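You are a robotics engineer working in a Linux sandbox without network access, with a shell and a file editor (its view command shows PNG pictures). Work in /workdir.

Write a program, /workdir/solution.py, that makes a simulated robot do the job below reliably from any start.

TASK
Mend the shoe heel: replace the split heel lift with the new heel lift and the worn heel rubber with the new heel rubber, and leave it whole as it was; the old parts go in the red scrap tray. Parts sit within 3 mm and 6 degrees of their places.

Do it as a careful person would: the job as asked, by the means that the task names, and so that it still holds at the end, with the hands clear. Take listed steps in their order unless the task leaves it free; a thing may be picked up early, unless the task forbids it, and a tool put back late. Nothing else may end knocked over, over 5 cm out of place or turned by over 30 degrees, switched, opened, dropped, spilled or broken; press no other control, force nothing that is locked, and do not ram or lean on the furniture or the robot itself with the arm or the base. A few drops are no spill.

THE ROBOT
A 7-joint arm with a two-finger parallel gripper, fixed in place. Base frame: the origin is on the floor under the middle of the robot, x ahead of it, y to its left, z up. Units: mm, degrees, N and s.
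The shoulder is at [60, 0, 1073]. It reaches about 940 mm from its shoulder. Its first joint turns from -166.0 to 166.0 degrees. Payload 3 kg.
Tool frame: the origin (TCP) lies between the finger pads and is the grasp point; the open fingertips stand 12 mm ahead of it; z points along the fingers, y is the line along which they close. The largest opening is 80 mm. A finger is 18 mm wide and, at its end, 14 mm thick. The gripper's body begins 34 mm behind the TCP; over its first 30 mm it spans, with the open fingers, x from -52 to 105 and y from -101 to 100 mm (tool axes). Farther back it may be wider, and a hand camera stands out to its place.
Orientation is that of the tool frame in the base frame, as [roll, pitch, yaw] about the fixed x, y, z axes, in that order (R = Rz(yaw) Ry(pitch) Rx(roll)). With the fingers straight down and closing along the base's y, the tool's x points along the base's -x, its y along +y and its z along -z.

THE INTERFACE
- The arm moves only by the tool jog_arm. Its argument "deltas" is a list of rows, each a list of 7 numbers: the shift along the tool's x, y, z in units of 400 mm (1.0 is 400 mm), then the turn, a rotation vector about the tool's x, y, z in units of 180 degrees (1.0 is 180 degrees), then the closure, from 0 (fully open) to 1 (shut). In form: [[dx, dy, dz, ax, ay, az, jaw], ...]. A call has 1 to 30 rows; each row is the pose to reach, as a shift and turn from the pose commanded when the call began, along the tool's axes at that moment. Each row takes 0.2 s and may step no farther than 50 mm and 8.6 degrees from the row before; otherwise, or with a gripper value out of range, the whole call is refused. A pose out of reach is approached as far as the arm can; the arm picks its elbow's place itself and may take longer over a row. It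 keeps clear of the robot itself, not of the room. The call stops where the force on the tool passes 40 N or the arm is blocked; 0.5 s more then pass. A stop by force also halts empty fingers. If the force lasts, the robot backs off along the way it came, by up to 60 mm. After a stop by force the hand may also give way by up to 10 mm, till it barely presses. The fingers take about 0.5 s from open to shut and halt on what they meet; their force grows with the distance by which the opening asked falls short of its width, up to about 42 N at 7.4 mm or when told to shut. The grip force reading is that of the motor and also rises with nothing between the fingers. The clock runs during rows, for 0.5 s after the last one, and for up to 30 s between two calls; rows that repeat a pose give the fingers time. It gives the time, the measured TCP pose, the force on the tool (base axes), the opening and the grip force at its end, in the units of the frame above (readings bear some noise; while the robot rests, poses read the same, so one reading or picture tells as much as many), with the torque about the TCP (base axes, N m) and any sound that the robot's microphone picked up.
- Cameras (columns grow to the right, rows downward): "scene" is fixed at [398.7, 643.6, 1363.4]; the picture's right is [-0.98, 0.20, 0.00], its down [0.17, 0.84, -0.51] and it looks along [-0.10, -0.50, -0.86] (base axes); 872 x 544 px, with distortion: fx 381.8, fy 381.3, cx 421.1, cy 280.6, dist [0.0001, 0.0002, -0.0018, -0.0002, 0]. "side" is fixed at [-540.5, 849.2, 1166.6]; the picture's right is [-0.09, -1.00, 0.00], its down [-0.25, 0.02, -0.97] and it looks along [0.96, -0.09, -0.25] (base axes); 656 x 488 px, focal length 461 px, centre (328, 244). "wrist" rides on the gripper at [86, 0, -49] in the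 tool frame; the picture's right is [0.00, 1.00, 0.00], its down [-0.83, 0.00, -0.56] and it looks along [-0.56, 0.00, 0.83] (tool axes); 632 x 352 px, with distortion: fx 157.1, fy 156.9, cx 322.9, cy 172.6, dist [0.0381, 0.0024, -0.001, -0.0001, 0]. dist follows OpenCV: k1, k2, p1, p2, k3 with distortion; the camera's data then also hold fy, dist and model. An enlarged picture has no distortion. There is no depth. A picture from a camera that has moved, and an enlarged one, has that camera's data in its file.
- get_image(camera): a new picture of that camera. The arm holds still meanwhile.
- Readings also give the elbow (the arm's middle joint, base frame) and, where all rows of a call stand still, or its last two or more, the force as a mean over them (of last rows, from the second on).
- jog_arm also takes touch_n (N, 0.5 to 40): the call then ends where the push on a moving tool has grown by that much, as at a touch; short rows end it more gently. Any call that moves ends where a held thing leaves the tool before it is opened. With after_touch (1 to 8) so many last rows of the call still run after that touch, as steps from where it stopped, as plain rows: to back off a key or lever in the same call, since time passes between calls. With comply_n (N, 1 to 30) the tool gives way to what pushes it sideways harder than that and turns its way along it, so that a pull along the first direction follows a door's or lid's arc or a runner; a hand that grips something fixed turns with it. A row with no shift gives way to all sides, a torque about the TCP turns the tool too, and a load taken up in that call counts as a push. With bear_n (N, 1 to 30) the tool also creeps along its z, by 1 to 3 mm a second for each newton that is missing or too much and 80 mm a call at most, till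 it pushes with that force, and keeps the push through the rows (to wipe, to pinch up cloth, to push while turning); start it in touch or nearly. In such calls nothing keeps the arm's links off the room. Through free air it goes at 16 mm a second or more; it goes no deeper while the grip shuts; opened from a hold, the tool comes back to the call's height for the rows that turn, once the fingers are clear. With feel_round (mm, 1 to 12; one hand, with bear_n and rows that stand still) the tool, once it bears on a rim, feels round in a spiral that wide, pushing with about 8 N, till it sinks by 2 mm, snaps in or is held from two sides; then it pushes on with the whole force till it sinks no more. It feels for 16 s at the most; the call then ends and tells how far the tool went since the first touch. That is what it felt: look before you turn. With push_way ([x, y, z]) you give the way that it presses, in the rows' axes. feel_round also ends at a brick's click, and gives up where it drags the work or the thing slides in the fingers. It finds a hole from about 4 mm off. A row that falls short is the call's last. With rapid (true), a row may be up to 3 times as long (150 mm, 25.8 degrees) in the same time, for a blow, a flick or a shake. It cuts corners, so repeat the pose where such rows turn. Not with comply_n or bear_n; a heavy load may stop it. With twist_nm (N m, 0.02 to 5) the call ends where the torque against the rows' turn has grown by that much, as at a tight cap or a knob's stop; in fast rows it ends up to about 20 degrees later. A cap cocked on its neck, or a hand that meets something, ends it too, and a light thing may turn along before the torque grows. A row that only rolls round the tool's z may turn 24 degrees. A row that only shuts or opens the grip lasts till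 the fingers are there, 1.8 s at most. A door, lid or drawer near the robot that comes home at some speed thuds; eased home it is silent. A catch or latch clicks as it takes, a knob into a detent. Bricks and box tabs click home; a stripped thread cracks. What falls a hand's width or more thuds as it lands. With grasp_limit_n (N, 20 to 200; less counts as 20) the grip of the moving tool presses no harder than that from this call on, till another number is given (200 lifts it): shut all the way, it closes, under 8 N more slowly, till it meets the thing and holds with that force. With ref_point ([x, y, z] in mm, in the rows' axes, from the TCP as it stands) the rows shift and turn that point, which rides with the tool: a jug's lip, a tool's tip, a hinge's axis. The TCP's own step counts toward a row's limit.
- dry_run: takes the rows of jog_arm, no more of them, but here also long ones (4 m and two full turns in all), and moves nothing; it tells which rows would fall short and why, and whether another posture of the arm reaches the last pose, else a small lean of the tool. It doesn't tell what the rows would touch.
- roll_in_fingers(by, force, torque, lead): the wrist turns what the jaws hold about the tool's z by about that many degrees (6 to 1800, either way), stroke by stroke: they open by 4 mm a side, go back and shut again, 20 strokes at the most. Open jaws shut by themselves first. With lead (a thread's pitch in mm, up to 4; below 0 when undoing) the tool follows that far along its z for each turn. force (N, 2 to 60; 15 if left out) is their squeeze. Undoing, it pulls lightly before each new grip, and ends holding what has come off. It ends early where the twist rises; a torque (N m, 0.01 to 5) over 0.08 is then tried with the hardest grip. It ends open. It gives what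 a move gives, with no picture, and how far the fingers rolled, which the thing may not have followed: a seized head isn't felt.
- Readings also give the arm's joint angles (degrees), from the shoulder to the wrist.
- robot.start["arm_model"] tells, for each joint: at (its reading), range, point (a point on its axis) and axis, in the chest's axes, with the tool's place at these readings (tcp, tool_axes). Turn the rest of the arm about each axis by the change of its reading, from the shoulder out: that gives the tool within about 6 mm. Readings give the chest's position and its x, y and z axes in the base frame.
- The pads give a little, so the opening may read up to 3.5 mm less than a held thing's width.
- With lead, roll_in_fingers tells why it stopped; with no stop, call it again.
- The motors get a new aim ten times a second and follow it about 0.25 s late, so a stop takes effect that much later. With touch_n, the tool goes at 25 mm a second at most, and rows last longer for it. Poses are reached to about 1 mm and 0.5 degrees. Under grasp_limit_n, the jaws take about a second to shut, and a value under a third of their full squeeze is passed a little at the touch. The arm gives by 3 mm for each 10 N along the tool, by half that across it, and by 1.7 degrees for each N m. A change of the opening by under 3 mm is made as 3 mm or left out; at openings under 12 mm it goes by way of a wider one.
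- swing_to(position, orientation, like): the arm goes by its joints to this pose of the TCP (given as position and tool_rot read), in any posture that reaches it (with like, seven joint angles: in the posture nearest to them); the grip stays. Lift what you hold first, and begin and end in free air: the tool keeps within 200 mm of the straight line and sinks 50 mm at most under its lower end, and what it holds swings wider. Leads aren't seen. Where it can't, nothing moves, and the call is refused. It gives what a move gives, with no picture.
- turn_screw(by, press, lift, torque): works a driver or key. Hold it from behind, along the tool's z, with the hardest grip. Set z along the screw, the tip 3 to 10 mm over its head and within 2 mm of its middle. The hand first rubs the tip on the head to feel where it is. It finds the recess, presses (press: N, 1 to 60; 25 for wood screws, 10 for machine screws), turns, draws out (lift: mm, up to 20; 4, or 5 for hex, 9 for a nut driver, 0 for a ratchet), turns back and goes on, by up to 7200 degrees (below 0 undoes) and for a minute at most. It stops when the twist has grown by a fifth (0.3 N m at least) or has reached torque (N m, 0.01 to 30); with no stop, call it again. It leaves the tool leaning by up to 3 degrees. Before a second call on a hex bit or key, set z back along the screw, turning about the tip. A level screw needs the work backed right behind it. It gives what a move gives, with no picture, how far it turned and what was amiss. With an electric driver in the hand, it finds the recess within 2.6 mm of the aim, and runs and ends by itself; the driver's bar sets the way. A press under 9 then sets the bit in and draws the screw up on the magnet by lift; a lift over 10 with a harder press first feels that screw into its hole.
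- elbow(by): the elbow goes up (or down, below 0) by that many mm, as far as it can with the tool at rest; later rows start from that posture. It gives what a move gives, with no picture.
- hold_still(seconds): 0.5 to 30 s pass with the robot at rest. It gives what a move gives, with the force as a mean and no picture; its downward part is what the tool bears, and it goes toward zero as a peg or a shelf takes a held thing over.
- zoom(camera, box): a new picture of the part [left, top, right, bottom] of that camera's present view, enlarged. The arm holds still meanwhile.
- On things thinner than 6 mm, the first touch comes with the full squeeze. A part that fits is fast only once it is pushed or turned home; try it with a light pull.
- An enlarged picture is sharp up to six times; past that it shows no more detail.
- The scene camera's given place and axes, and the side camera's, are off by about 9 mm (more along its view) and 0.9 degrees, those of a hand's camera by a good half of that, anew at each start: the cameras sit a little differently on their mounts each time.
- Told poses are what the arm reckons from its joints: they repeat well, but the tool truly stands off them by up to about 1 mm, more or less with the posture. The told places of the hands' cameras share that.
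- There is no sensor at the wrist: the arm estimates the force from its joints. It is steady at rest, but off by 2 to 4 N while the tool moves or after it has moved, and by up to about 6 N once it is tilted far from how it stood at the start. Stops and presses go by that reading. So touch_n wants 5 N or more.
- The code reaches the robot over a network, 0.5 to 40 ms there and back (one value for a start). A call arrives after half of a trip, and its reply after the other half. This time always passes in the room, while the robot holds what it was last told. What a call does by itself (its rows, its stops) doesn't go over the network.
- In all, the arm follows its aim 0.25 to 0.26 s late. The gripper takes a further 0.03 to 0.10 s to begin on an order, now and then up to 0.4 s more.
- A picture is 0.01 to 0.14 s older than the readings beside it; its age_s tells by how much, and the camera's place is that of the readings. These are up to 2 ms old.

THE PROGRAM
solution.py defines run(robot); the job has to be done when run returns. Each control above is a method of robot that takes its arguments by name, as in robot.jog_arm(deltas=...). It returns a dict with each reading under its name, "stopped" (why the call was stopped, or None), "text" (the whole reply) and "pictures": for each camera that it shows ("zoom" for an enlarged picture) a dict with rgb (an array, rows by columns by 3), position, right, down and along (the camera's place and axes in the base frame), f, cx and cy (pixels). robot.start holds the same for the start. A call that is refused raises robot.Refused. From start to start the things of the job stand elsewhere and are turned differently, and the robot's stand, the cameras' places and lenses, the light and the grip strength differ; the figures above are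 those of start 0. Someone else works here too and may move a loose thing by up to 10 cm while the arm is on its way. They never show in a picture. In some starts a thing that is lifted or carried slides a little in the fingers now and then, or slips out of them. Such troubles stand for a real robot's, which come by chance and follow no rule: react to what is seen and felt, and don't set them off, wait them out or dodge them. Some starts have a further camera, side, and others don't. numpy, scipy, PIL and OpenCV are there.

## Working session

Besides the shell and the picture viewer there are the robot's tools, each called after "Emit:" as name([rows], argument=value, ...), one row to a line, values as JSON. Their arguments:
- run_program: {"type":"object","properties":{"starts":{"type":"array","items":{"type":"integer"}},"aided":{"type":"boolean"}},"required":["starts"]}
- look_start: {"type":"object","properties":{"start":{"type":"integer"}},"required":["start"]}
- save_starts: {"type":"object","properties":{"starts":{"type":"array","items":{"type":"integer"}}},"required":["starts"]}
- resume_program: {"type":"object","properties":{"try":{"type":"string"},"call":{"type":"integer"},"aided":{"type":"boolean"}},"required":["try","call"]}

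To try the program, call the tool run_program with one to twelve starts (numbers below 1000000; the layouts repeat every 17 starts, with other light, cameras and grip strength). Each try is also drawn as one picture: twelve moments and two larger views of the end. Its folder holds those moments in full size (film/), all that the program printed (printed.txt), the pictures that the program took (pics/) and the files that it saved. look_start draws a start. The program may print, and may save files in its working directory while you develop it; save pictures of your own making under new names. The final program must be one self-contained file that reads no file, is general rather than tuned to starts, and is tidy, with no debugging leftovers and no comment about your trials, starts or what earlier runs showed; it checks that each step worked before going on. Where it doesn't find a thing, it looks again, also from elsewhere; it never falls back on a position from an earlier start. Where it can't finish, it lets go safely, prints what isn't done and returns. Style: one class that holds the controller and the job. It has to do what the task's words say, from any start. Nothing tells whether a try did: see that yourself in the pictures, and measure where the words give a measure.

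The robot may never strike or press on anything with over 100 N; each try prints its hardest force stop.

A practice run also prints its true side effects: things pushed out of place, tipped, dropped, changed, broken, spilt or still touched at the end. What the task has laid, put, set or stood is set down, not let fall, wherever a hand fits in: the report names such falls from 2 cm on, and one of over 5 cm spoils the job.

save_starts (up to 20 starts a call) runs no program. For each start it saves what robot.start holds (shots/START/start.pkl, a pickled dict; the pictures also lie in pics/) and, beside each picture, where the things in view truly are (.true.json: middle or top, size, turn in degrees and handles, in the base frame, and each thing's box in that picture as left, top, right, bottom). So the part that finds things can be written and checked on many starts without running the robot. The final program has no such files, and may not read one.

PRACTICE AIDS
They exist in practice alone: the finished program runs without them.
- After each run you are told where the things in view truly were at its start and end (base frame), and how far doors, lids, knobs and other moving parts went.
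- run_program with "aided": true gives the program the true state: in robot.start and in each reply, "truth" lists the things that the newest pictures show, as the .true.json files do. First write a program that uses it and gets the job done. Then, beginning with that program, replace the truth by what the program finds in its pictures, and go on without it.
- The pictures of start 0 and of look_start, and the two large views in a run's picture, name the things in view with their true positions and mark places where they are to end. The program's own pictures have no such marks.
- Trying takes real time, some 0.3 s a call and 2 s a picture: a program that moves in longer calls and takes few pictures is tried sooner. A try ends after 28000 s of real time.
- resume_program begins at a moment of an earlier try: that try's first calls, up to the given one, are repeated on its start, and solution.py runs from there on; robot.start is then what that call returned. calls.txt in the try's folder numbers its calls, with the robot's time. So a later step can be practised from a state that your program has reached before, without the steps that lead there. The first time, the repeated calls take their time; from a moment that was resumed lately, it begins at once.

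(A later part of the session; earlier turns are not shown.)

```bash
cd /workdir/dev; for s in 40 43 48 50 53 56; do echo "== $s"; grep -A12 "FUZZ DROP\|left the tool" ../runs/015_start$s/log.txt | grep "FUZZ DROP\|left the tool\|truth\|!! .*fingers$" | grep -v "^ *!!" | cut -c1-190; done; grep -n -B4 -A2 "passed its limit" ../runs/015_start50/log.txt | cut -c1-200
```

```text
== 40
   #44 t76 n6 (171.4 -119.9 73.6 y-89.9 p0.0 r0.2) F [-0.6, -0.8, -0.7] w 56.3 g 0.0 heard: thud FUZZ DROP
    truth worn rubber (99.5 -116.3 4.0 y-90.0 p0.0 r0.0)
   #99 t168 n17 (-325.1 -69.0 86.2 y-0.1 p-0.2 r0.1) F [1.3, -2.0, -0.4] w 0.0 g 1.1 stopped in row 17: the held thing left the tool
    truth red lift (-326.2 -68.5 4.0 y0.0 p0.0 r0.0)
    #111 t186 n6 (-324.2 -68.8 45.2 y-0.3 p0.1 r-0.1) F [0.5, -0.9, -1.9] w 0.0 g 22.4 stopped in row 5: the held thing left the tool
== 43
   #41 t68 n4 (1.9 -37.0 146.4 y-28.0 p-0.2 r-0.1) F [0.6, -0.1, -2.2] w 56.2 g 0.1 FUZZ DROP
     truth worn rubber (-252.4 -1540.8 -736.2 y-171.3 p0.0 r0.0)tilt180
    #182 t294 n6 (1.0 0.0 121.8 y-0.5 p0.1 r0.1) F [-0.1, -0.4, -1.3] w 58.9 g 0.0 FUZZ DROP
   #236 t377 n9 (201.1 -120.2 62.3 y-89.8 p0.3 r0.2) F [-2.0, 2.0, -2.2] w 65.1 g 0.1 FUZZ DROP
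    truth broad lift (-5.0 0.2 79.9 y-0.3 p0.0 r0.0) split lift (171.9 -121.6 3.9 y-84.3 p0.0 r0.0)
     #287 t475 n4 (-239.8 15.5 68.8 y-34.6 p-0.1 r-0.3) F [-0.7, 1.5, -1.0] w 69.4 g 0.0 FUZZ DROP
    truth new lift (-199.9 52.1 8.9 y41.7 p0.0 r0.0)tilt10
== 48
   #42 t74 n8 (200.9 -120.5 61.5 y-89.8 p0.1 r0.1) F [-0.3, 0.0, -0.5] w 56.4 g 0.0 FUZZ DROP
    truth worn rubber (151.0 -116.0 4.2 y-92.0 p0.0 r0.0)
    #143 t244 n5 (-1.7 -0.6 128.5 y0.0 p-0.0 r0.3) F [-0.6, -0.2, -0.1] w 65.3 g 0.0 FUZZ DROP
    truth new lift (-4.6 -0.1 88.3 y0.0 p0.0 r0.0)
    #218 t370 n10 t=10.0 (-0.1 -0.1 121.3 y0.4 p0.1 r-0.1) F [-0.2, -0.7, 0.7] w 62.2 g 0.2 FUZZ DROP
    truth red lift (-3.2 -0.1 96.3 y0.0 p0.0 r0.0)
    #241 t398 n10 t=12.0 (-0.7 -0.3 104.3 y0.4 p-0.5 r-0.2) F [-1.3, -1.3, 0.5] w 62.2 g 0.1 FUZZ DROP
    truth new lift (-4.6 -0.1 88.3 y0.0 p0.0 r0.0) red lift (-3.2 -0.1 96.3 y0.0 p0.0 r0.0)
    #309 t484 n4 t=12.0 (2.0 -0.9 118.0 y-0.1 p-0.3 r0.1) F [0.0, 0.5, -0.3] w 56.4 g 0.2 FUZZ DROP
    truth new rubber (-0.3 -0.1 114.3 y0.0 p0.0 r0.0)
== 50
    #41 t68 n7 (1.6 -0.0 129.8 y-0.1 p-0.0 r0.1) F [-0.5, 0.6, -0.1] w 56.3 g 0.1 FUZZ DROP
    #57 t88 n4 (1.8 -0.4 146.4 y-0.1 p-0.0 r0.1) F [-1.7, 0.6, -2.3] w 56.3 g 0.1 FUZZ DROP
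     truth worn rubber (-0.5 0.3 114.4 y-0.1 p0.0 r0.0)
    #76 t116 n5 (260.4 -91.3 62.0 y-64.1 p0.2 r-0.1) F [-1.2, 1.3, -0.1] w 56.3 g 0.0 FUZZ DROP
    truth worn rubber (225.6 -110.5 4.4 y-85.1 p0.0 r0.0) red scrap tray (307.0 -35.0 4.4 y-0.1 p0.0 r0.0) red scrap tray (307.0 -35.0 14.4 y-0.1 p0.0 r0.0)
   #137 t241 n9 (-175.8 -70.0 116.5 y0.1 p-0.1 r-0.2) F [-3.4, -1.7, 0.4] w 58.9 g 0.1 heard: thud FUZZ DROP
    truth broad lift (-5.4 1.0 80.4 y-0.1 p0.0 r0.0) small lift (-154.1 -62.4 4.4 y1.9 p0.0 r0.0) split lift (-4.0 1.0 88.4 y-0.1 p0.0 r0.0)
   #169 t286 n5 (-108.7 -56.9 147.2 y-0.0 p0.2 r0.2) F [-1.2, 1.7, 1.1] w 62.1 g 0.1 FUZZ DROP
     #254 t430 n6 (-34.5 -118.0 55.6 y26.6 p0.3 r0.2) F [-2.9, 1.1, -1.0] w 0.0 g 28.5 stopped in row 6: the held thing left the tool
== 53
   #41 t71 n4 (1.6 -27.7 147.2 y-20.9 p0.0 r0.1) F [1.2, -0.4, -0.6] w 56.5 g 0.1 FUZZ DROP
     truth worn rubber (-4.0 -2.6 116.6 y-14.0 p0.0 r0.0)tilt11
    #63 t105 n3 (304.8 -70.3 58.2 y-43.9 p-1.1 r-0.1) F [-0.6, 0.6, -2.5] w 56.2 g 0.1 FUZZ DROP
    truth worn rubber (317.1 -56.3 7.5 y-41.0 p0.0 r0.0)
    #78 t126 n4 (0.5 -0.3 122.4 y0.0 p0.1 r0.0) F [0.8, 1.1, 0.8] w 59.0 g 0.0 FUZZ DROP
     truth small lift (-1.8 0.9 103.6 y0.0 p0.0 r0.0)
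    #192 t312 n4 (-137.3 -56.1 76.3 y-9.7 p4.0 r-0.1) F [-0.4, 3.0, -0.6] w 54.2 g 0.0 FUZZ DROP
    truth new rubber (-106.5 -38.7 3.5 y-23.0 p0.0 r0.0)
== 56
    #101 t171 n12 (303.5 -69.3 59.9 y-44.8 p-0.0 r-0.0) F [-1.5, 0.8, 0.4] w 64.7 g 0.1 FUZZ DROP
    truth split lift (301.9 -67.4 8.5 y-45.0 p0.0 r0.0)
    #192 t329 n9 (-0.4 -0.0 137.7 y0.2 p0.1 r-0.1) F [-0.8, 0.7, 0.7] w 62.0 g 0.1 FUZZ DROP
    truth red lift (-2.9 -0.3 96.5 y0.0 p0.0 r0.0)
    #214 t353 n3 t=10.0 (-0.5 0.2 127.8 y-0.6 p-0.2 r-0.1) F [-0.9, 0.5, -0.8] w 61.6 g 0.1 FUZZ DROP
    truth red lift (-3.6 0.4 96.5 y1.0 p0.0 r0.0)
    #252 t400 n9 (1.1 -0.2 154.2 y0.3 p-0.4 r-0.2) F [-1.1, 0.8, -0.6] w 59.3 g 0.0 heard: thud FUZZ DROP
    truth small lift (-60.2 -54.7 4.5 y8.0 p0.0 r0.0)
    #306 t488 n6 (-222.6 -87.7 153.9 y-0.3 p0.3 r-0.1) F [-0.3, 0.6, -0.4] w 54.6 g 0.0 heard: thud FUZZ DROP
    truth new rubber (-232.0 -69.6 4.5 y2.0 p0.0 r0.0)
136-   plan_drag worn heel rubber (224.6 -110.8 -1.4 y-85.6 p-2.1 r-2.4) 5 -> [(267.4 -131.4 20.2 y64.4 p0.0 r0.0) (228.7 -121.0 20.2 y64.4 p0.0 r0.0)] 5.9s
137-     #86 t136 n3 (170.6 -110.4 150.0 y-0.0 p0.1 r-0.0) F [1.5, 0.6, 2.2] w 80.0 g 0.0 
138-     #87 t139 n15 (267.4 -131.3 90.0 y64.4 p-0.1 r-0.2) F [-0.1, -1.4, -0.1] w 80.0 g 0.0 
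139-     #88 t142 n12 t=10.0 (267.2 -131.4 31.6 y64.4 p0.0 r-0.2) F [-1.4, 0.6, -0.2] w 80.0 g 0.0 
140:     #89 t146 n20 t=10.0 (266.6 -131.1 20.9 y64.5 p0.0 r-0.5) F [0.0, -0.6, -0.9] w 80.0 g 0.0 stopped in row 14: the force on the tool passed its limit at 40 N (the readings are from after the st
141:     #90 t147 n13 t=10.0 (266.5 -131.3 20.9 y64.6 p-0.0 r-0.5) F [-0.6, 0.0, -1.0] w 80.0 g 0.1 stopped in row 4: the force on the tool passed its limit at 40 N (the readings are from after the st
142-     #91 t148 n3 (266.6 -131.3 20.4 y64.7 p0.0 r-0.7) F [-4.1, -3.4, 10.0] w 79.8 g 0.1 
143-     #92 t150 n10 (231.8 -119.0 20.4 y64.3 p0.4 r-0.4) F [-0.2, -6.0, 15.6] w 79.4 g 0.0 
--
155-   plan_drag worn heel rubber (188.1 -99.6 -1.2 y-85.3 p-1.7 r-2.4) 5 -> [(141.4 -105.7 21.9 y-75.3 p-12.0 r0.0) (101.4 -105.6 21.9 y-75.3 p-12.0 r0.0)] 5.1s
156-     #98 t165 n3 (133.0 -99.3 150.8 y-0.1 p0.1 r0.1) F [-1.6, 1.0, 0.7] w 80.0 g 0.1 
157-     #99 t169 n18 (141.0 -105.8 92.1 y-75.2 p-12.1 r0.2) F [0.2, 0.3, -0.4] w 80.0 g 0.1 
158-     #100 t172 n12 t=10.0 (141.4 -105.1 34.0 y-75.2 p-12.0 r0.2) F [-1.9, -0.4, -0.3] w 80.0 g 0.0 
159:     #101 t175 n20 t=10.0 (141.9 -105.3 22.9 y-75.2 p-12.0 r0.1) F [-1.6, -0.4, 0.1] w 80.0 g 0.0 stopped in row 15: the force on the tool passed its limit at 40 N (the readings are from after the
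160-     #102 t177 n13 t=10.0 (141.5 -106.1 23.1 y-75.1 p-12.0 r0.0) F [-2.8, 1.6, -0.6] w 80.0 g 0.0 stopped in row 4: touch
161-     #103 t178 n3 (142.6 -105.0 22.1 y-75.3 p-12.0 r-0.6) F [-9.2, -8.6, 19.2] w 80.0 g 0.0 
```

```bash
cd /workdir/dev; f(){ grep -v "^ *spot v.* y.*p-\?[1-5][0-9]\.[0-9] r.*->" $1; }; for s in 40 43 48; do echo "=== $s"; f ../runs/015_start$s/log.txt | grep -B22 -A14 -m1 "!! the new heel rubber \(has shifted\|does not go\)" | grep -v "plan_\|PICK_UP" | cut -c1-185; done
```

```text
=== 40
     #231 t375 n12 t=10.0 (-229.7 26.9 25.2 y-119.5 p-0.0 r-0.1) F [0.7, -1.3, 0.6] w 63.0 g 0.0 
     #232 t376 n7 t=10.0 (-229.7 26.4 13.5 y-119.5 p-0.0 r-0.1) F [0.4, -1.4, -0.6] w 63.0 g 0.1 
     #233 t378 n3 (-229.2 26.4 12.9 y-119.5 p-0.0 r-0.1) F [0.9, -1.3, -0.6] w 44.8 g 31.7 
     #234 t380 n6 (-229.1 26.0 55.1 y-119.5 p-0.0 r-0.1) F [0.2, -0.5, -1.3] w 44.8 g 31.7 
   CHECK_LOAD 
      truth new rubber (-228.0 28.4 47.0 y-119.0 p0.0 r0.0)
    fit v52 new heel rubber (-228.9 27.1 42.3 y-119.4 p0.0 r0.0) -> [(-228.2 27.4 41.8 y-119.5 p-0.5 r-0.2) 0.88] 0.0s
    spot v52 new heel rubber (-228.9 27.1 42.3 y-119.4 p0.0 r0.0) -> [(-228.2 27.4 41.8 y-119.5 p-0.5 r-0.2) 0.88] 0.2s
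    load [-0.1, -0.1, 0.2, -0.3, 0.4, -0.0]
    #236 t384 n20 (-12.8 1.6 154.4 y-7.9 p0.4 r-0.4) F [0.1, -0.9, -1.3] w 44.8 g 31.7 
    #237 t386 n4 (1.2 -0.5 154.2 y-0.2 p0.6 r-0.4) F [0.4, -1.1, -1.5] w 44.8 g 32.1 
    #238 t388 n7 (2.1 -0.4 137.7 y-0.2 p0.6 r-0.4) F [-0.5, -2.0, -0.4] w 46.5 g 32.1 
  CHECK_LOAD 
     truth new rubber (0.4 -0.4 129.0 y0.0 p0.0 r0.0)tilt1
   fit v53 new heel rubber (0.7 -0.0 124.4 y-0.2 p0.0 r0.2) -> [(1.1 -0.0 124.6 y-0.1 p0.2 r0.2) 0.95] 0.0s
   spot v53 new heel rubber (0.7 -0.0 124.4 y-0.2 p0.0 r0.2) -> [(1.1 -0.0 124.6 y-0.1 p0.2 r0.2) 0.95] 0.2s
   load [0.4, -0.1, 0.5, -0.3, 0.3, 0.1]
    #240 t389 n2 (0.6 0.4 131.6 y0.3 p0.1 r-0.4) F [1.1, -2.1, -1.4] w 45.8 g 31.6 
    #241 t390 n2 (1.2 -0.1 128.6 y-0.2 p0.1 r0.0) F [0.5, -2.0, -1.1] w 45.8 g 32.1 
    #242 t391 n8 t=10.0 (0.9 0.3 127.2 y-0.2 p-0.2 r0.0) F [-0.2, -2.4, 2.3] w 45.8 g 32.1 stopped in row 5: touch
    #243 t397 n5 b=12 f=2.5 p=[0.0034906514152237326, -1.22514845490862e-16, 0.9999939076577903] (1.4 0.0 125.6 y0.3 p-0.3 r-0.4) F [2.1, 0.1, 0.7] w 45.8 g 31.8 the tool went since the
    #244 t399 n6 (1.4 0.0 145.4 y0.2 p-0.3 r-0.5) F [-0.2, -1.5, -1.0] w 45.8 g 32.0 heard: pop
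  !! the new heel rubber does not go down to its seat
 !! the new heel rubber does not go down to its seat
BACK_OFF 
   #245 t400 n2 (1.3 -0.1 165.7 y0.3 p-0.3 r-0.4) F [-0.9, -1.8, -1.2] w 45.8 g 32.1 
REFIT new heel rubber
 PUT_ON new heel rubber
    #246 t401 n4 (-42.2 -0.4 164.9 y0.1 p0.1 r0.0) F [2.5, -1.1, -0.4] w 45.8 g 32.4 
    truth new rubber (-44.8 -0.4 153.0 y0.0 p0.0 r0.0)tilt1
  fit_edges v54 pin_edges (0.0 0.0 0.0 y0.0 p0.0 r0.0) -> [(-0.1 -0.2 -0.0 y-0.0 p0.0 r0.0) 0.93] 0.0s
    #248 t402 n4 (1.4 0.1 153.8 y-0.3 p0.2 r-0.1) F [-0.2, -1.0, -1.7] w 45.8 g 32.1 
    #249 t404 n7 (1.3 0.0 137.0 y-0.3 p0.2 r0.0) F [1.4, -1.4, -1.2] w 45.8 g 31.5 
  CHECK_LOAD 
     truth new rubber (-0.3 0.3 125.0 y0.0 p0.0 r0.0)tilt1
   fit v55 new heel rubber (0.3 0.2 124.0 y-0.3 p-0.1 r-0.2) -> [(-3.6 0.3 121.2 y-0.5 p-2.1 r-0.3) 0.39] 0.0s
   spot v55 new heel rubber (0.3 0.2 124.0 y-0.3 p-0.1 r-0.2) -> [(0.7 0.2 120.3 y-0.3 p0.7 r-0.4) 0.88] 0.2s
=== 43
    #387 t626 n7 (3.4 0.3 136.8 y-0.1 p0.0 r-0.2) F [-0.8, 1.2, -1.2] w 46.4 g 39.2 
  CHECK_LOAD 
     truth new rubber (0.7 0.2 128.9 y-0.3 p0.0 r0.0)
   fit v113 new heel rubber (0.5 0.1 124.1 y-0.1 p0.1 r0.1) -> [(0.8 0.1 124.4 y-0.2 p0.3 r-0.2) 0.87] 0.0s
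   spot v113 new heel rubber (0.5 0.1 124.1 y-0.1 p0.1 r0.1) -> [(0.8 0.1 124.4 y-0.2 p0.3 r-0.2) 0.87] 0.2s
   load [-1.1, 0.2, 1.2, -0.4, -0.2, -0.1]
  PARK new heel rubber
     #389 t629 n13 (-160.2 -84.8 84.5 y-0.1 p-0.1 r-0.2) F [-1.6, 1.5, -0.4] w 46.4 g 38.9 
     truth new rubber (-163.1 -84.6 76.9 y-0.3 p0.0 r0.0)
   SET_DOWN (-105.0 -85.0 0.0 y-0.0 p0.0 r0.0) 14
      #391 t631 n4 (-102.5 -85.7 54.9 y-0.1 p0.0 r-0.2) F [-1.7, 1.8, -0.7] w 46.4 g 39.1 
    CHECK_LOAD 
       truth new rubber (-105.8 -85.6 46.9 y-0.3 p0.0 r0.0)
     fit v115 new heel rubber (-104.8 -85.7 42.3 y-0.2 p0.3 r-0.2) -> [(-104.9 -85.7 42.2 y-0.2 p0.3 r-0.2) 0.81] 0.0s
     spot v115 new heel rubber (-104.8 -85.7 42.3 y-0.2 p0.3 r-0.2) -> [(-104.9 -85.7 42.2 y-0.2 p0.3 r-0.2) 0.81] 0.3s
     load [-1.2, 0.2, 1.1, -0.5, -0.2, -0.1]
      #393 t632 n1 (-102.5 -85.7 55.0 y-0.1 p0.0 r-0.2) F [-1.7, 1.8, -0.8] w 46.4 g 39.2 
      #394 t633 n6 t=10.0 (-101.8 -84.6 26.0 y0.3 p-0.3 r0.0) F [-0.7, 2.1, -0.8] w 46.4 g 38.7 
      #395 t636 n11 t=10.0 (-101.8 -85.0 12.4 y0.3 p-0.3 r-0.1) F [-2.1, 0.5, 2.3] w 46.4 g 39.3 
      #396 t638 n3 (-102.0 -84.3 12.4 y0.3 p-0.3 r0.0) F [-0.5, 1.5, 1.2] w 60.1 g 0.0 
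      #397 t639 n7 (-102.2 -85.9 80.4 y0.3 p-0.3 r-0.1) F [-0.3, -0.1, 0.6] w 60.5 g 0.0 
  !! the new heel rubber has shifted in the fingers
 !! the new heel rubber has shifted in the fingers
BACK_OFF 
   #398 t640 n3 (-102.3 -85.7 80.3 y0.3 p-0.3 r-0.1) F [-0.3, 0.0, 0.5] w 60.5 g 0.0 
   #399 t643 n9 (-103.0 -85.9 165.5 y0.3 p-0.3 r-0.1) F [-1.3, 0.0, -1.5] w 60.5 g 0.1 
   #400 t644 n3 (-102.9 -85.9 165.5 y0.3 p-0.3 r-0.1) F [-1.2, 0.1, -1.4] w 80.0 g 0.1 
REFIT new heel rubber
 PUT_ON new heel rubber
    #401 t646 n5 (-41.7 0.5 165.3 y-0.1 p0.1 r-0.0) F [-2.4, 1.4, 0.1] w 80.0 g 0.0 
    truth new rubber (-105.1 -84.9 3.9 y-0.3 p0.0 r0.0)
  fit_edges v116 pin_edges (0.0 0.0 0.0 y-0.0 p0.0 r0.0) -> [(-0.0 0.3 0.0 y-0.1 p-0.0 r-0.0) 0.83] 0.0s
     #403 t647 n3 (-41.8 0.3 164.0 y-0.1 p0.1 r-0.0) F [-2.5, 1.3, 0.4] w 65.1 g 0.0 
     #404 t649 n6 (-103.5 -85.5 83.4 y-0.1 p0.1 r-0.0) F [-0.9, 1.0, 0.6] w 65.1 g 0.0 
=== 48
    #327 t505 n7 (1.7 0.7 137.2 y-0.1 p0.1 r0.0) F [-0.9, -1.4, -0.3] w 46.3 g 31.0 
  CHECK_LOAD 
     truth new rubber (-1.0 0.6 130.3 y0.0 p0.0 r0.0)
   fit v70 new heel rubber (-0.1 0.2 123.6 y0.2 p0.0 r0.0) -> [(-0.5 0.7 125.2 y0.3 p0.2 r-0.1) 0.82] 0.0s
   spot v70 new heel rubber (-0.1 0.2 123.6 y0.2 p0.0 r0.0) -> [(-0.5 0.7 125.2 y0.3 p0.2 r-0.0) 0.82] 0.2s
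   load [-0.5, 0.2, 1.7, -0.1, -0.0, 0.4]
  PARK new heel rubber
     #329 t509 n13 (-160.1 -85.0 85.5 y-0.1 p-0.3 r0.1) F [0.5, -1.0, -0.3] w 46.3 g 30.9 
     truth new rubber (-162.9 -85.0 78.3 y0.0 p0.0 r0.0)
   SET_DOWN (-105.0 -85.0 0.0 y-0.0 p0.0 r0.0) 14
      #331 t510 n4 (-103.0 -85.2 54.0 y-0.6 p0.1 r-0.0) F [-0.2, -0.5, -0.3] w 46.3 g 30.8 
    CHECK_LOAD 
       truth new rubber (-105.7 -85.7 47.3 y0.0 p0.0 r0.0)
     fit v72 new heel rubber (-105.1 -85.1 42.3 y-0.1 p0.1 r-0.0) -> [(-105.0 -85.1 42.4 y-0.1 p0.2 r0.0) 0.81] 0.0s
     spot v72 new heel rubber (-105.1 -85.1 42.3 y-0.1 p0.1 r-0.0) -> [(-105.0 -85.1 42.4 y-0.2 p0.2 r-0.0) 0.81] 0.3s
     load [-0.4, 0.2, 1.8, -0.1, -0.1, 0.4]
      #333 t511 n1 (-103.1 -85.1 54.1 y-0.6 p0.1 r-0.0) F [-0.1, -0.5, -0.2] w 46.3 g 30.9 
      #334 t513 n6 t=10.0 (-103.0 -85.2 26.1 y-0.5 p0.1 r-0.1) F [-0.8, 0.3, -1.4] w 46.3 g 30.8 
      #335 t516 n11 t=10.0 (-103.3 -85.0 12.5 y0.0 p-0.4 r0.0) F [-1.5, -2.5, 2.9] w 46.3 g 31.7 
      #336 t517 n3 (-103.3 -84.6 12.4 y-0.1 p-0.3 r-0.0) F [-1.3, -1.5, 4.7] w 60.2 g 0.0 
      #337 t519 n7 (-102.5 -85.7 80.7 y-0.1 p-0.4 r-0.0) F [0.4, -0.7, -0.7] w 60.5 g 0.2 
  !! the new heel rubber has shifted in the fingers
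 !! the new heel rubber has shifted in the fingers
BACK_OFF 
   #338 t520 n3 (-102.7 -85.7 80.5 y-0.1 p-0.4 r-0.0) F [0.3, -0.8, -0.6] w 60.5 g 0.1 
   #339 t522 n9 (-102.8 -84.9 165.3 y-0.6 p-0.4 r-0.0) F [-2.0, -0.3, -2.8] w 60.5 g 0.0 
   #340 t523 n3 (-102.7 -85.1 164.5 y-0.6 p0.1 r-0.2) F [-0.5, -0.6, 0.6] w 79.9 g 0.0 
REFIT new heel rubber
 PUT_ON new heel rubber
    #341 t525 n5 (-42.0 0.5 164.8 y0.0 p0.0 r0.2) F [-0.2, 0.4, -0.2] w 79.9 g 0.0 
    truth new rubber (-106.4 -85.0 4.2 y0.0 p0.0 r0.0)
  fit_edges v73 pin_edges (0.0 0.0 0.0 y-0.0 p0.0 r0.0) -> [(0.1 -0.2 -0.0 y0.0 p0.0 r0.0) 0.74] 0.0s
     #343 t526 n3 (-42.1 0.5 164.8 y0.0 p-0.0 r0.1) F [-0.2, 0.3, -0.2] w 65.0 g 0.0 
     #344 t528 n6 (-103.5 -85.2 83.6 y0.0 p-0.0 r0.1) F [-1.2, -0.4, -0.1] w 65.0 g 0.1 
```

```bash
cd /workdir/dev && cat build.sh && wc -l src/*.py && cat src/a_head.py src/b_arm.py
```

```text
#!/bin/bash
cd /workdir/dev && cat src/a_head.py src/b_arm.py src/c_eyes.py src/d_plan.py src/e_job.py > final.py
if [ "$1" = final ]; then cp final.py ../solution.py; else cat final.py wrap.py | sed "s/FUZZRATE/${1:-0}/" > ../solution.py; fi
python3 -m py_compile ../solution.py && rm -rf ../__pycache__; python3 -m pyflakes final.py 2>/dev/null; wc -l final.py
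  312 src/a_head.py
   79 src/b_arm.py
  130 src/c_eyes.py
  197 src/d_plan.py
  531 src/e_job.py
 1249 total
"""Mends a shoe heel: a new lift for the split one, a new rubber for the worn one.

Units are mm, degrees and N, and poses are 4 x 4 matrices. A part's frame lies on its underside,
midway between its two holes, with x toward its straight edge. The heel's frame lies on the mat
under the two pins, with x toward the toe.
"""
import itertools
from functools import partial

import cv2
import numpy as np
from numpy.linalg import inv, norm
from scipy.spatial.transform import Rotation

WORN, SMALL, RED, SPLIT = 'worn heel rubber', 'small heel lift', 'red heel lift', 'split heel lift'
BROAD, NEW_LIFT, NEW_RUBBER = 'broad heel lift', 'new heel lift', 'new heel rubber'

# The parts are D-shaped plates: length behind the origin, half width, thickness, seat's height.
PARTS = {
    BROAD: (36.3, 29.35, 8.0, 76.0),
    SPLIT: (33.9, 27.9, 8.0, 84.0),
    NEW_LIFT: (33.9, 27.9, 8.0, 84.0),
    RED: (31.8, 26.4, 8.0, 92.0),
    SMALL: (29.0, 24.85, 8.0, 100.0),
    WORN: (26.8, 23.3, 9.55, 108.0),
    NEW_RUBBER: (26.8, 23.3, 9.0, 108.0),
}
FRONT = 25.3
PIN_OFFSET, PIN_TOP, RUBBER_TOP = 11.5, 112.8, 117.55
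TRAY_OUTER, TRAY_INNER, TRAY_RIM, TRAY_FLOOR = (55.0, 85.0), (48.0, 78.0), 28.0, 4.0
LEAFLET_HALF, LEAFLET_LENGTH, LEAFLET_LEAN = 215.0, 300.0, 27.0

# Boxes as x, y and z ranges: the hand without its fingers in the tool's frame, and the shoe on
# its stand in the heel's frame, there with the radius of the upright corners.
HAND = ((-24, 24, -102, 102, -64, -34), (-32, 32, -102, 102, -104, -64), (-52, -24, -22, 22, -88, -38),
        (62, 110, -18, 18, -80, -30), (30, 80, -8, 8, -112, -62), (-35, 35, -105, 105, -165, -104),
        (-58, 58, -58, 58, -300, -104))
SHOE = ((-31, 93, -45, 45, 0, 10, 8), (-39, 90, -32, 32, 0, 76, 31), (25, 62, -32, 32, 0, 86, 0),
        (60, 130, -38, 38, 0, 108, 0), (85, 210, -42, 42, 0, 118, 40),
        (-15, 15, -3, 3, 0, PIN_TOP, 3))
FINGER = ((14, -7, 12), (16, -11, -7), (20, -19, -11), (26, -34, -19))  # thickness over a z range
FINGERTIP, OPEN, RELEASE, HOVER = 12.0, 80.0, 6.0, 42.0
MAP_HALF, MAP_CELL = (480, 280), 4
GRIP_FORCE, PRESS_FORCE = 40, 30

# Ranges of redness, blueness and brightness, less those of the mat.
TINTS = {
    'mat': ((-0.50, -0.25, -1.8), (0.11, 0.45, 0.9)),
    'tray': ((1.00, -0.60, -1.2), (2.50, 0.30, 0.9)),
    'leaflet': ((0.14, -0.30, 0.2), (0.36, -0.02, 1.5)),
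    BROAD: ((0.66, -0.85, -1.4), (1.08, 0.00, 0.2)),
    SPLIT: ((0.20, -0.26, -1.0), (0.50, 0.12, 0.9)),
    NEW_LIFT: ((0.38, -1.45, -0.6), (0.72, -0.44, 1.4)),
    RED: ((1.00, -1.15, -1.3), (1.95, 0.00, 0.8)),
    SMALL: ((0.22, -0.58, -0.3), (0.46, -0.20, 1.4)),
    WORN: ((0.20, -0.18, -1.1), (0.48, 0.18, 0.7)),
    NEW_RUBBER: ((-0.20, 0.18, -3.2), (0.75, 1.20, -0.45)),
}

# How far a fit may stray from its guess: shifts along x, y, z, then turns about them.
ON_PLANE = (10, 10, 0.1, 0.2, 0.2, 15)
SEATED = (0.7, 0.7, 1.0, 0.5, 0.5, 2)
FIXED = (1.4, 1.4, 0.01, 0.01, 0.01, 0.5)
LEVEL = (10, 10, 15, 0.5, 0.5, 15)
LOOSE = (8, 8, 8, 6, 10, 10)


def pose(position, rotation=np.eye(3)):
    frame = np.eye(4)
    frame[:3, :3], frame[:3, 3] = rotation, position
    return frame


def step(six):
    """The pose of a shift and a rotation vector."""
    return pose(six[:3], Rotation.from_rotvec(six[3:], degrees=True).as_matrix())


def six_of(frame):
    return np.r_[frame[:3, 3], Rotation.from_matrix(frame[:3, :3]).as_rotvec(degrees=True)]


def flat(x=0.0, y=0.0, z=0.0, yaw=0.0):
    return step([x, y, z, 0, 0, yaw])


def apply(frame, points):
    return np.asarray(points, float) @ frame[:3, :3].T + frame[:3, 3]


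def heading(vector):
    return np.degrees(np.arctan2(vector[1], vector[0]))


def wrap(angle):
    return (angle + 180) % 360 - 180


def downward(yaw, lean=0.0):
    """The tool's pose with the fingers down and its x along yaw; lean raises the camera's side."""
    return flat(yaw=yaw) @ step([0, 0, 0, 180, 0, 0]) @ step([0, 0, 0, 0, lean, 0])


def lifted(frame, by):
    return flat(z=by) @ frame


def between(start, goal, pace, swing=None):
    """Poses from start to goal, pace mm apart at most; swing is the turn about the vertical."""
    if swing is None:
        swing = wrap(heading(goal[:, 1]) - heading(start[:, 1]))
    shift = goal[:3, 3] - start[:3, 3]
    tilt = six_of(inv(start) @ flat(yaw=-swing) @ goal) * [0, 0, 0, 1, 1, 1]
    count = int(max(norm(shift) / pace, (abs(swing) + norm(tilt)) / 7.5)) + 1
    return [pose(start[:3, 3] + k * shift, (flat(yaw=k * swing) @ start @ step(k * tilt))[:3, :3])
            for k in np.arange(1, count + 1) / count]


def camera_pose(picture):
    axes = np.array([picture['right'], picture['down'], picture['along']]).T
    return pose(picture['position'], Rotation.from_matrix(axes).as_matrix())


def skin(boxes, spacing=8.0):
    """Points on the faces of boxes."""
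    clouds = []
    for box in boxes:
        low, high = np.array(box[0:6:2]), np.array(box[1:6:2])
        axes = [np.linspace(a, b, int(np.ceil((b - a) / spacing)) + 1) for a, b in zip(low, high)]
        points = np.stack(np.meshgrid(*axes), -1).reshape(-1, 3)
        clouds.append(points[((points == low) | (points == high)).any(1)])
    return np.vstack(clouds)


def distance(points, box):
    """The least distance from the points to a box with rounded upright corners."""
    low, high, radius = np.array(box[0:6:2]), np.array(box[1:6:2]), box[6]
    gap = abs(points - (low + high) / 2) - (high - low) / 2 + [radius, radius, 0]
    across = np.hypot(*np.maximum(gap[:, :2], 0).T) + np.minimum(gap[:, :2].max(1), 0) - radius
    up = gap[:, 2]
    return (np.hypot(np.maximum(across, 0), np.maximum(up, 0)) + np.minimum(np.maximum(across, up), 0)).min()


def part_box(name):
    back, half, thickness, _ = PARTS[name]
    return -back, FRONT, -half, half, 0, thickness, 0


def outline(name):
    """A part's corners, anticlockwise."""
    back, half = PARTS[name][:2]
    turn = np.linspace(np.pi / 2, 1.5 * np.pi, 13)
    arc = np.c_[half - back + half * np.cos(turn), half * np.sin(turn)]
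    return np.vstack([[FRONT, -half], [FRONT, half], arc])


def balance_point(name):
    """The x of a part's centre of mass."""
    moments = cv2.moments(outline(name).astype(np.float32))
    return moments['m10'] / moments['m00']


def rectangle(half_x, half_y):
    return np.array([[1, -1], [1, 1], [-1, 1], [-1, -1]]) * [half_x, half_y]


def rim(corners, spacing):
    """Points along a polygon and its outward normals there."""
    points, normals = [], []
    for a, b in zip(corners, np.roll(corners, -1, axis=0)):
        count = max(1, round(norm(b - a) / spacing))
        points.append(a + (np.arange(count)[:, None] + 0.5) / count * (b - a))
        normals.append(np.tile([b[1] - a[1], a[0] - b[0]] / norm(b - a), (count, 1)))
    return np.vstack(points), np.vstack(normals)


def rings(circles):
    """Points and tangents of level circles that are given as x, radius and z."""
    turn = np.radians(np.arange(0, 360, 20))
    outward = np.c_[np.cos(turn), np.sin(turn), 0 * turn]
    points = [radius * outward + [x, 0, z] for x, radius, z in circles]
    return np.reshape(points, (-1, 3)), np.tile(np.cross([0, 0, 1], outward), (len(circles), 1))


def pin_edges(eye, pixel):
    """The edges of the pins' chamfered tips, in the heel's frame."""
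    return rings([(x, radius, z) for x in (PIN_OFFSET, -PIN_OFFSET)
                  for radius, z in ((1.76, PIN_TOP), (3.0, PIN_TOP - 1.25))])


def part_edges(name, pinned, eye, pixel):
    """Points and tangents of the part's edges that a camera at eye can tell apart."""
    points, normals = rim(outline(name), 1.8)
    thickness = PARTS[name][2]
    top, marks = np.full(len(points), thickness), []
    if name == WORN:
        top -= 0.1 * np.maximum(0, 9.8 - points[:, 0] + 0.52 * points[:, 1])
        marks = [(11.3, 2.3, thickness)]
    elif name != NEW_RUBBER and not pinned:
        marks = [(x, 3.5, thickness) for x in (PIN_OFFSET, -PIN_OFFSET)]
    wall = ((eye[:2] - points) * normals).sum(1) * top / norm(eye)
    upper = (wall <= 0) | ((wall > 4 * pixel) & (name != NEW_RUBBER))
    tangents = np.c_[-normals[:, 1], normals[:, 0], 0 * top]
    edges = np.vstack([np.c_[points, top, tangents][upper], np.c_[points, 0 * top, tangents][wall > 0],
                       np.hstack(rings(marks))])
    return edges[:, :3], edges[:, 3:]


def project(view, points):
    """The pixels of points given in the camera's frame."""
    depth = np.maximum(points[..., 2:], 1.0)
    return view['f'] * points[..., :2] / depth + [view['cx'], view['cy']]


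def sample(image, pixels):
    pixels = np.clip(pixels, -1e4, 1e4).astype(np.float32)
    return cv2.remap(image, pixels[..., 0], pixels[..., 1], cv2.INTER_LINEAR,
                     borderMode=cv2.BORDER_REPLICATE)


def in_picture(view, pixels):
    rows, columns = view['rgb'].shape[:2]
    return ((pixels > 3) & (pixels < [columns - 4, rows - 4])).all(-1)


def nearest_edges(view, pixels, normals, reach):
    """For each pixel, the edge next to it along its normal, and whether there is one."""
    offsets = np.arange(-reach - 1, reach + 1.01, 0.5)
    across = pixels[:, None] + offsets[:, None] * normals[:, None]
    along = np.c_[-normals[:, 1], normals[:, 0]][:, None]
    profile = np.mean([sample(view['rgb'], across + k * along) for k in (-2, -1, 0, 1, 2)], axis=0)
    slope = norm(profile[:, 2:] - profile[:, :-2], axis=2)
    before, here, after, offsets = slope[:, :-2], slope[:, 1:-1], slope[:, 2:], offsets[2:-2]
    peaks = (here >= before) & (here > after) & (here > 2.2)
    merit = peaks * np.sqrt(here) * np.exp(-(offsets / reach) ** 2)
    best = np.arange(len(pixels)), merit.argmax(1)
    bend = np.minimum((before - 2 * here + after)[best], -1e-6)
    offset = offsets[best[1]] + np.clip(0.25 * (before - after)[best] / bend, -0.5, 0.5)
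    return pixels + offset[:, None] * normals, peaks[best] & in_picture(view, pixels)


def solve(residual, start, slack, scale):
    """Robust least squares, with each unknown held near zero by its slack."""
    values, prior = np.array(start, float), np.diag(np.asarray(slack, float) ** -2)
    for _ in range(6):
        error = residual(values)
        slope = np.array([residual(values + 0.01 * unit) - error
                          for unit in np.eye(len(values))]) / 0.01
        weighted = slope / (scale ** 2 + error ** 2) / 4
        values -= np.linalg.solve(weighted @ slope.T + prior, weighted @ error + prior @ values)
    return values


def tint(rgb):
    """Redness, blueness and brightness as logarithms; shade is warm, and blueness allows for it."""
    red, green, blue = np.moveaxis(np.log(np.asarray(rgb, np.float32) + 4), -1, 0)
    brightness = np.log(np.mean(rgb, axis=-1) + 4)
    return np.stack([red - green, blue - green - 0.3 * brightness, brightness], -1)


def red_patches(picture):
    """The larger red patches: the ray to each, its solid angle and the greener colour round it."""
    colour = tint(cv2.GaussianBlur(picture['rgb'], (0, 0), 1.0))
    count, labels, stats, centres = cv2.connectedComponentsWithStats((colour[..., 0] > 0.9).astype(np.uint8))
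    patches = []
    for label in sorted(range(1, count), key=lambda label: -stats[label, cv2.CC_STAT_AREA])[:5]:
        area, mask = stats[label, cv2.CC_STAT_AREA], (labels == label).astype(np.uint8)
        ring = colour[cv2.dilate(mask, np.ones((int(np.sqrt(area) * 0.6) + 5,) * 2, np.uint8)) > mask]
        ray = np.r_[(centres[label] - [picture['cx'], picture['cy']]) / picture['f'], 1]
        patches.append({'eye': np.array(picture['position']),
                        'ray': camera_pose(picture)[:3, :3] @ ray / norm(ray),
                        'angle': area / picture['f'] ** 2 / norm(ray) ** 3,
                        'round': np.median(ring[ring[:, 0] <= np.percentile(ring[:, 0], 35)], axis=0)})
    return patches


def tray_between(first, second):
    """Where the rays to two red patches meet, and how badly that suits the tray."""
    rays, gap = np.c_[first['ray'], -second['ray']], second['eye'] - first['eye']
    ranges = np.linalg.lstsq(rays, gap, rcond=None)[0]
    if ranges.min() < 100 or first['ray'] @ second['ray'] > 0.97:
        return np.inf, None
    areas = np.array([first['angle'], second['angle']]) * ranges ** 2
    misfit = norm(rays @ ranges - gap) / 30 + abs(np.log(areas / (3.3 * np.prod(TRAY_OUTER)))).sum()
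    return misfit, (first['eye'] + ranges[0] * first['ray'] + second['eye'] + ranges[1] * second['ray']) / 2


def edge_field(image):
    """Each pixel's edge as a doubled-angle vector: 0 long on plain ground, 1 on a clear edge."""
    logs = np.log(image + 12)
    dx, dy = (cv2.Sobel(logs, cv2.CV_32F, *order, scale=1 / 8) for order in ((1, 0), (0, 1)))
    xx, yy, xy = (dx * dx).sum(2), (dy * dy).sum(2), (dx * dy).sum(2)
    return np.dstack([xx - yy, 2 * xy]) / (xx + yy + 0.002)[..., None]


def stencil(corners, drop, radius):
    """Weights that reward a plate's colour and edges; its underside shows shifted by drop."""
    inside = np.zeros((2 * radius + 1,) * 2, np.uint8)
    hull = cv2.convexHull(np.round((np.vstack([corners, corners + drop]) + radius) * 16).astype(np.int32))
    cv2.fillConvexPoly(inside, hull, 1, shift=4)
    band = cv2.dilate(inside, cv2.getStructuringElement(cv2.MORPH_ELLIPSE, (9, 9))) - inside
    weights = np.zeros(inside.shape + (3,), np.float32)
    weights[..., 0] = inside / inside.sum() - band / band.sum()
    points, normals = rim(corners, 0.7)
    wall = normals @ drop > 1
    points, normals = np.vstack([points, points[wall] + drop]), np.vstack([normals, normals[wall]])
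    columns, rows = np.round(points + radius).astype(int).T
    doubled = np.c_[normals[:, 0] ** 2 - normals[:, 1] ** 2, 2 * normals.prod(1)]
    np.add.at(weights[..., 1:], (rows, columns), doubled / len(points))
    return weights


class HeelMender:
    """Drives the arm, reads its pictures and does the job. A failed step raises RuntimeError."""

    def __init__(self, robot):
        self.robot = robot
        self.note(robot.start)
        self.home, self.aim, self.opening = self.tool, self.tool, OPEN
        self.shoulder = np.add(robot.start['chest position'], robot.start['arm_model']['point'][1])
        self.told_mount = inv(self.tool) @ camera_pose(robot.start['pictures']['wrist'])
        self.mount = self.told_mount
        self.hand_skin = skin(HAND)
        self.mat_tint = self.heel = self.leaflet = self.tray = self.free = self.rooms = None
        self.stack = [BROAD, SPLIT, RED, SMALL, WORN]
        self.lying, self.missing = {}, {}
        self.held = self.load = None

    # Moving

    def note(self, reply):
        turn = Rotation.from_euler('xyz', reply['tool_rot'], degrees=True)
        self.tool, self.width = pose(reply['position'], turn.as_matrix()), reply['width']
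        self.snapped = 'snap' in reply.get('text', '')

    def follow(self, path, rest=0, **limits):
        """Runs through the poses and rests at the last for some rows; False if it was stopped."""
        while path:
            leg, path = path[:20], path[20:]
            rows = [[*(six_of(inv(self.aim) @ goal) / [400, 400, 400, 180, 180, 180]).tolist(),
                     1 - self.opening / OPEN] for goal in leg + leg[-1:] * (0 if path else rest)]
            reply = self.robot.jog_arm(deltas=rows, grasp_limit_n=GRIP_FORCE, **limits)
            self.note(reply)
            self.aim = self.tool if reply['stopped'] else leg[-1]
            if self.held and (self.width < 30 or 'left the tool' in (reply['stopped'] or '')):
                self.lost()
            if reply['stopped']:
                return False
        return True

    def lost(self):
        name, self.held = self.held, None
        self.missing[name], self.opening = self.tool, min(OPEN, max(self.width, 2 * PARTS[name][1]) + 14)
        raise RuntimeError(f'the {name} is not in the fingers')

    def trust_reading(self, share):
        """Rows start from the commanded pose, which isn't told: draws its estimate to the reading."""
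        error = six_of(inv(self.aim) @ self.tool)
        self.aim = self.aim @ step(error * (share if norm(error) < 3 else 1))

    def move(self, goal, pace=10.0, exact=False, rest=0, **limits):
        """Goes straight to the goal, pace mm in each row; False if it was stopped."""
        self.trust_reading(1.0 if exact else 0.3)
        return self.follow(between(self.aim, goal, pace), rest, **limits)

    def feel_to(self, goal, pace=2.0, force=10.0, exact=False):
        """Goes gently to the goal, or till it touches; gives the distance that is left."""
        for _ in range(2):
            before = self.tool
            if self.move(goal, pace, exact, touch_n=force) or norm((self.tool - before)[:3, 3]) < 1.5:
                break
            if norm((self.tool - goal)[:3, 3]) < 3:
                break
        return norm((self.tool - goal)[:3, 3])

    def rise(self, by, pace=10.0):
        return self.move(lifted(self.aim, by), pace)

    def travel(self, goal):
        """Goes to the goal through free air: straight if it can, else over the top."""
        for _ in range(2):
            self.trust_reading(0.3)
            if not self.follow(self.route(self.aim, goal), rest=2):
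                raise RuntimeError('the arm was stopped on its way')
            if norm(six_of(inv(goal) @ self.tool)) < 4:
                return
        raise RuntimeError('the arm cannot reach a pose')

    def grip(self, opening):
        self.opening = float(np.clip(opening, 0, OPEN))
        self.follow([self.aim], rest=2)
```

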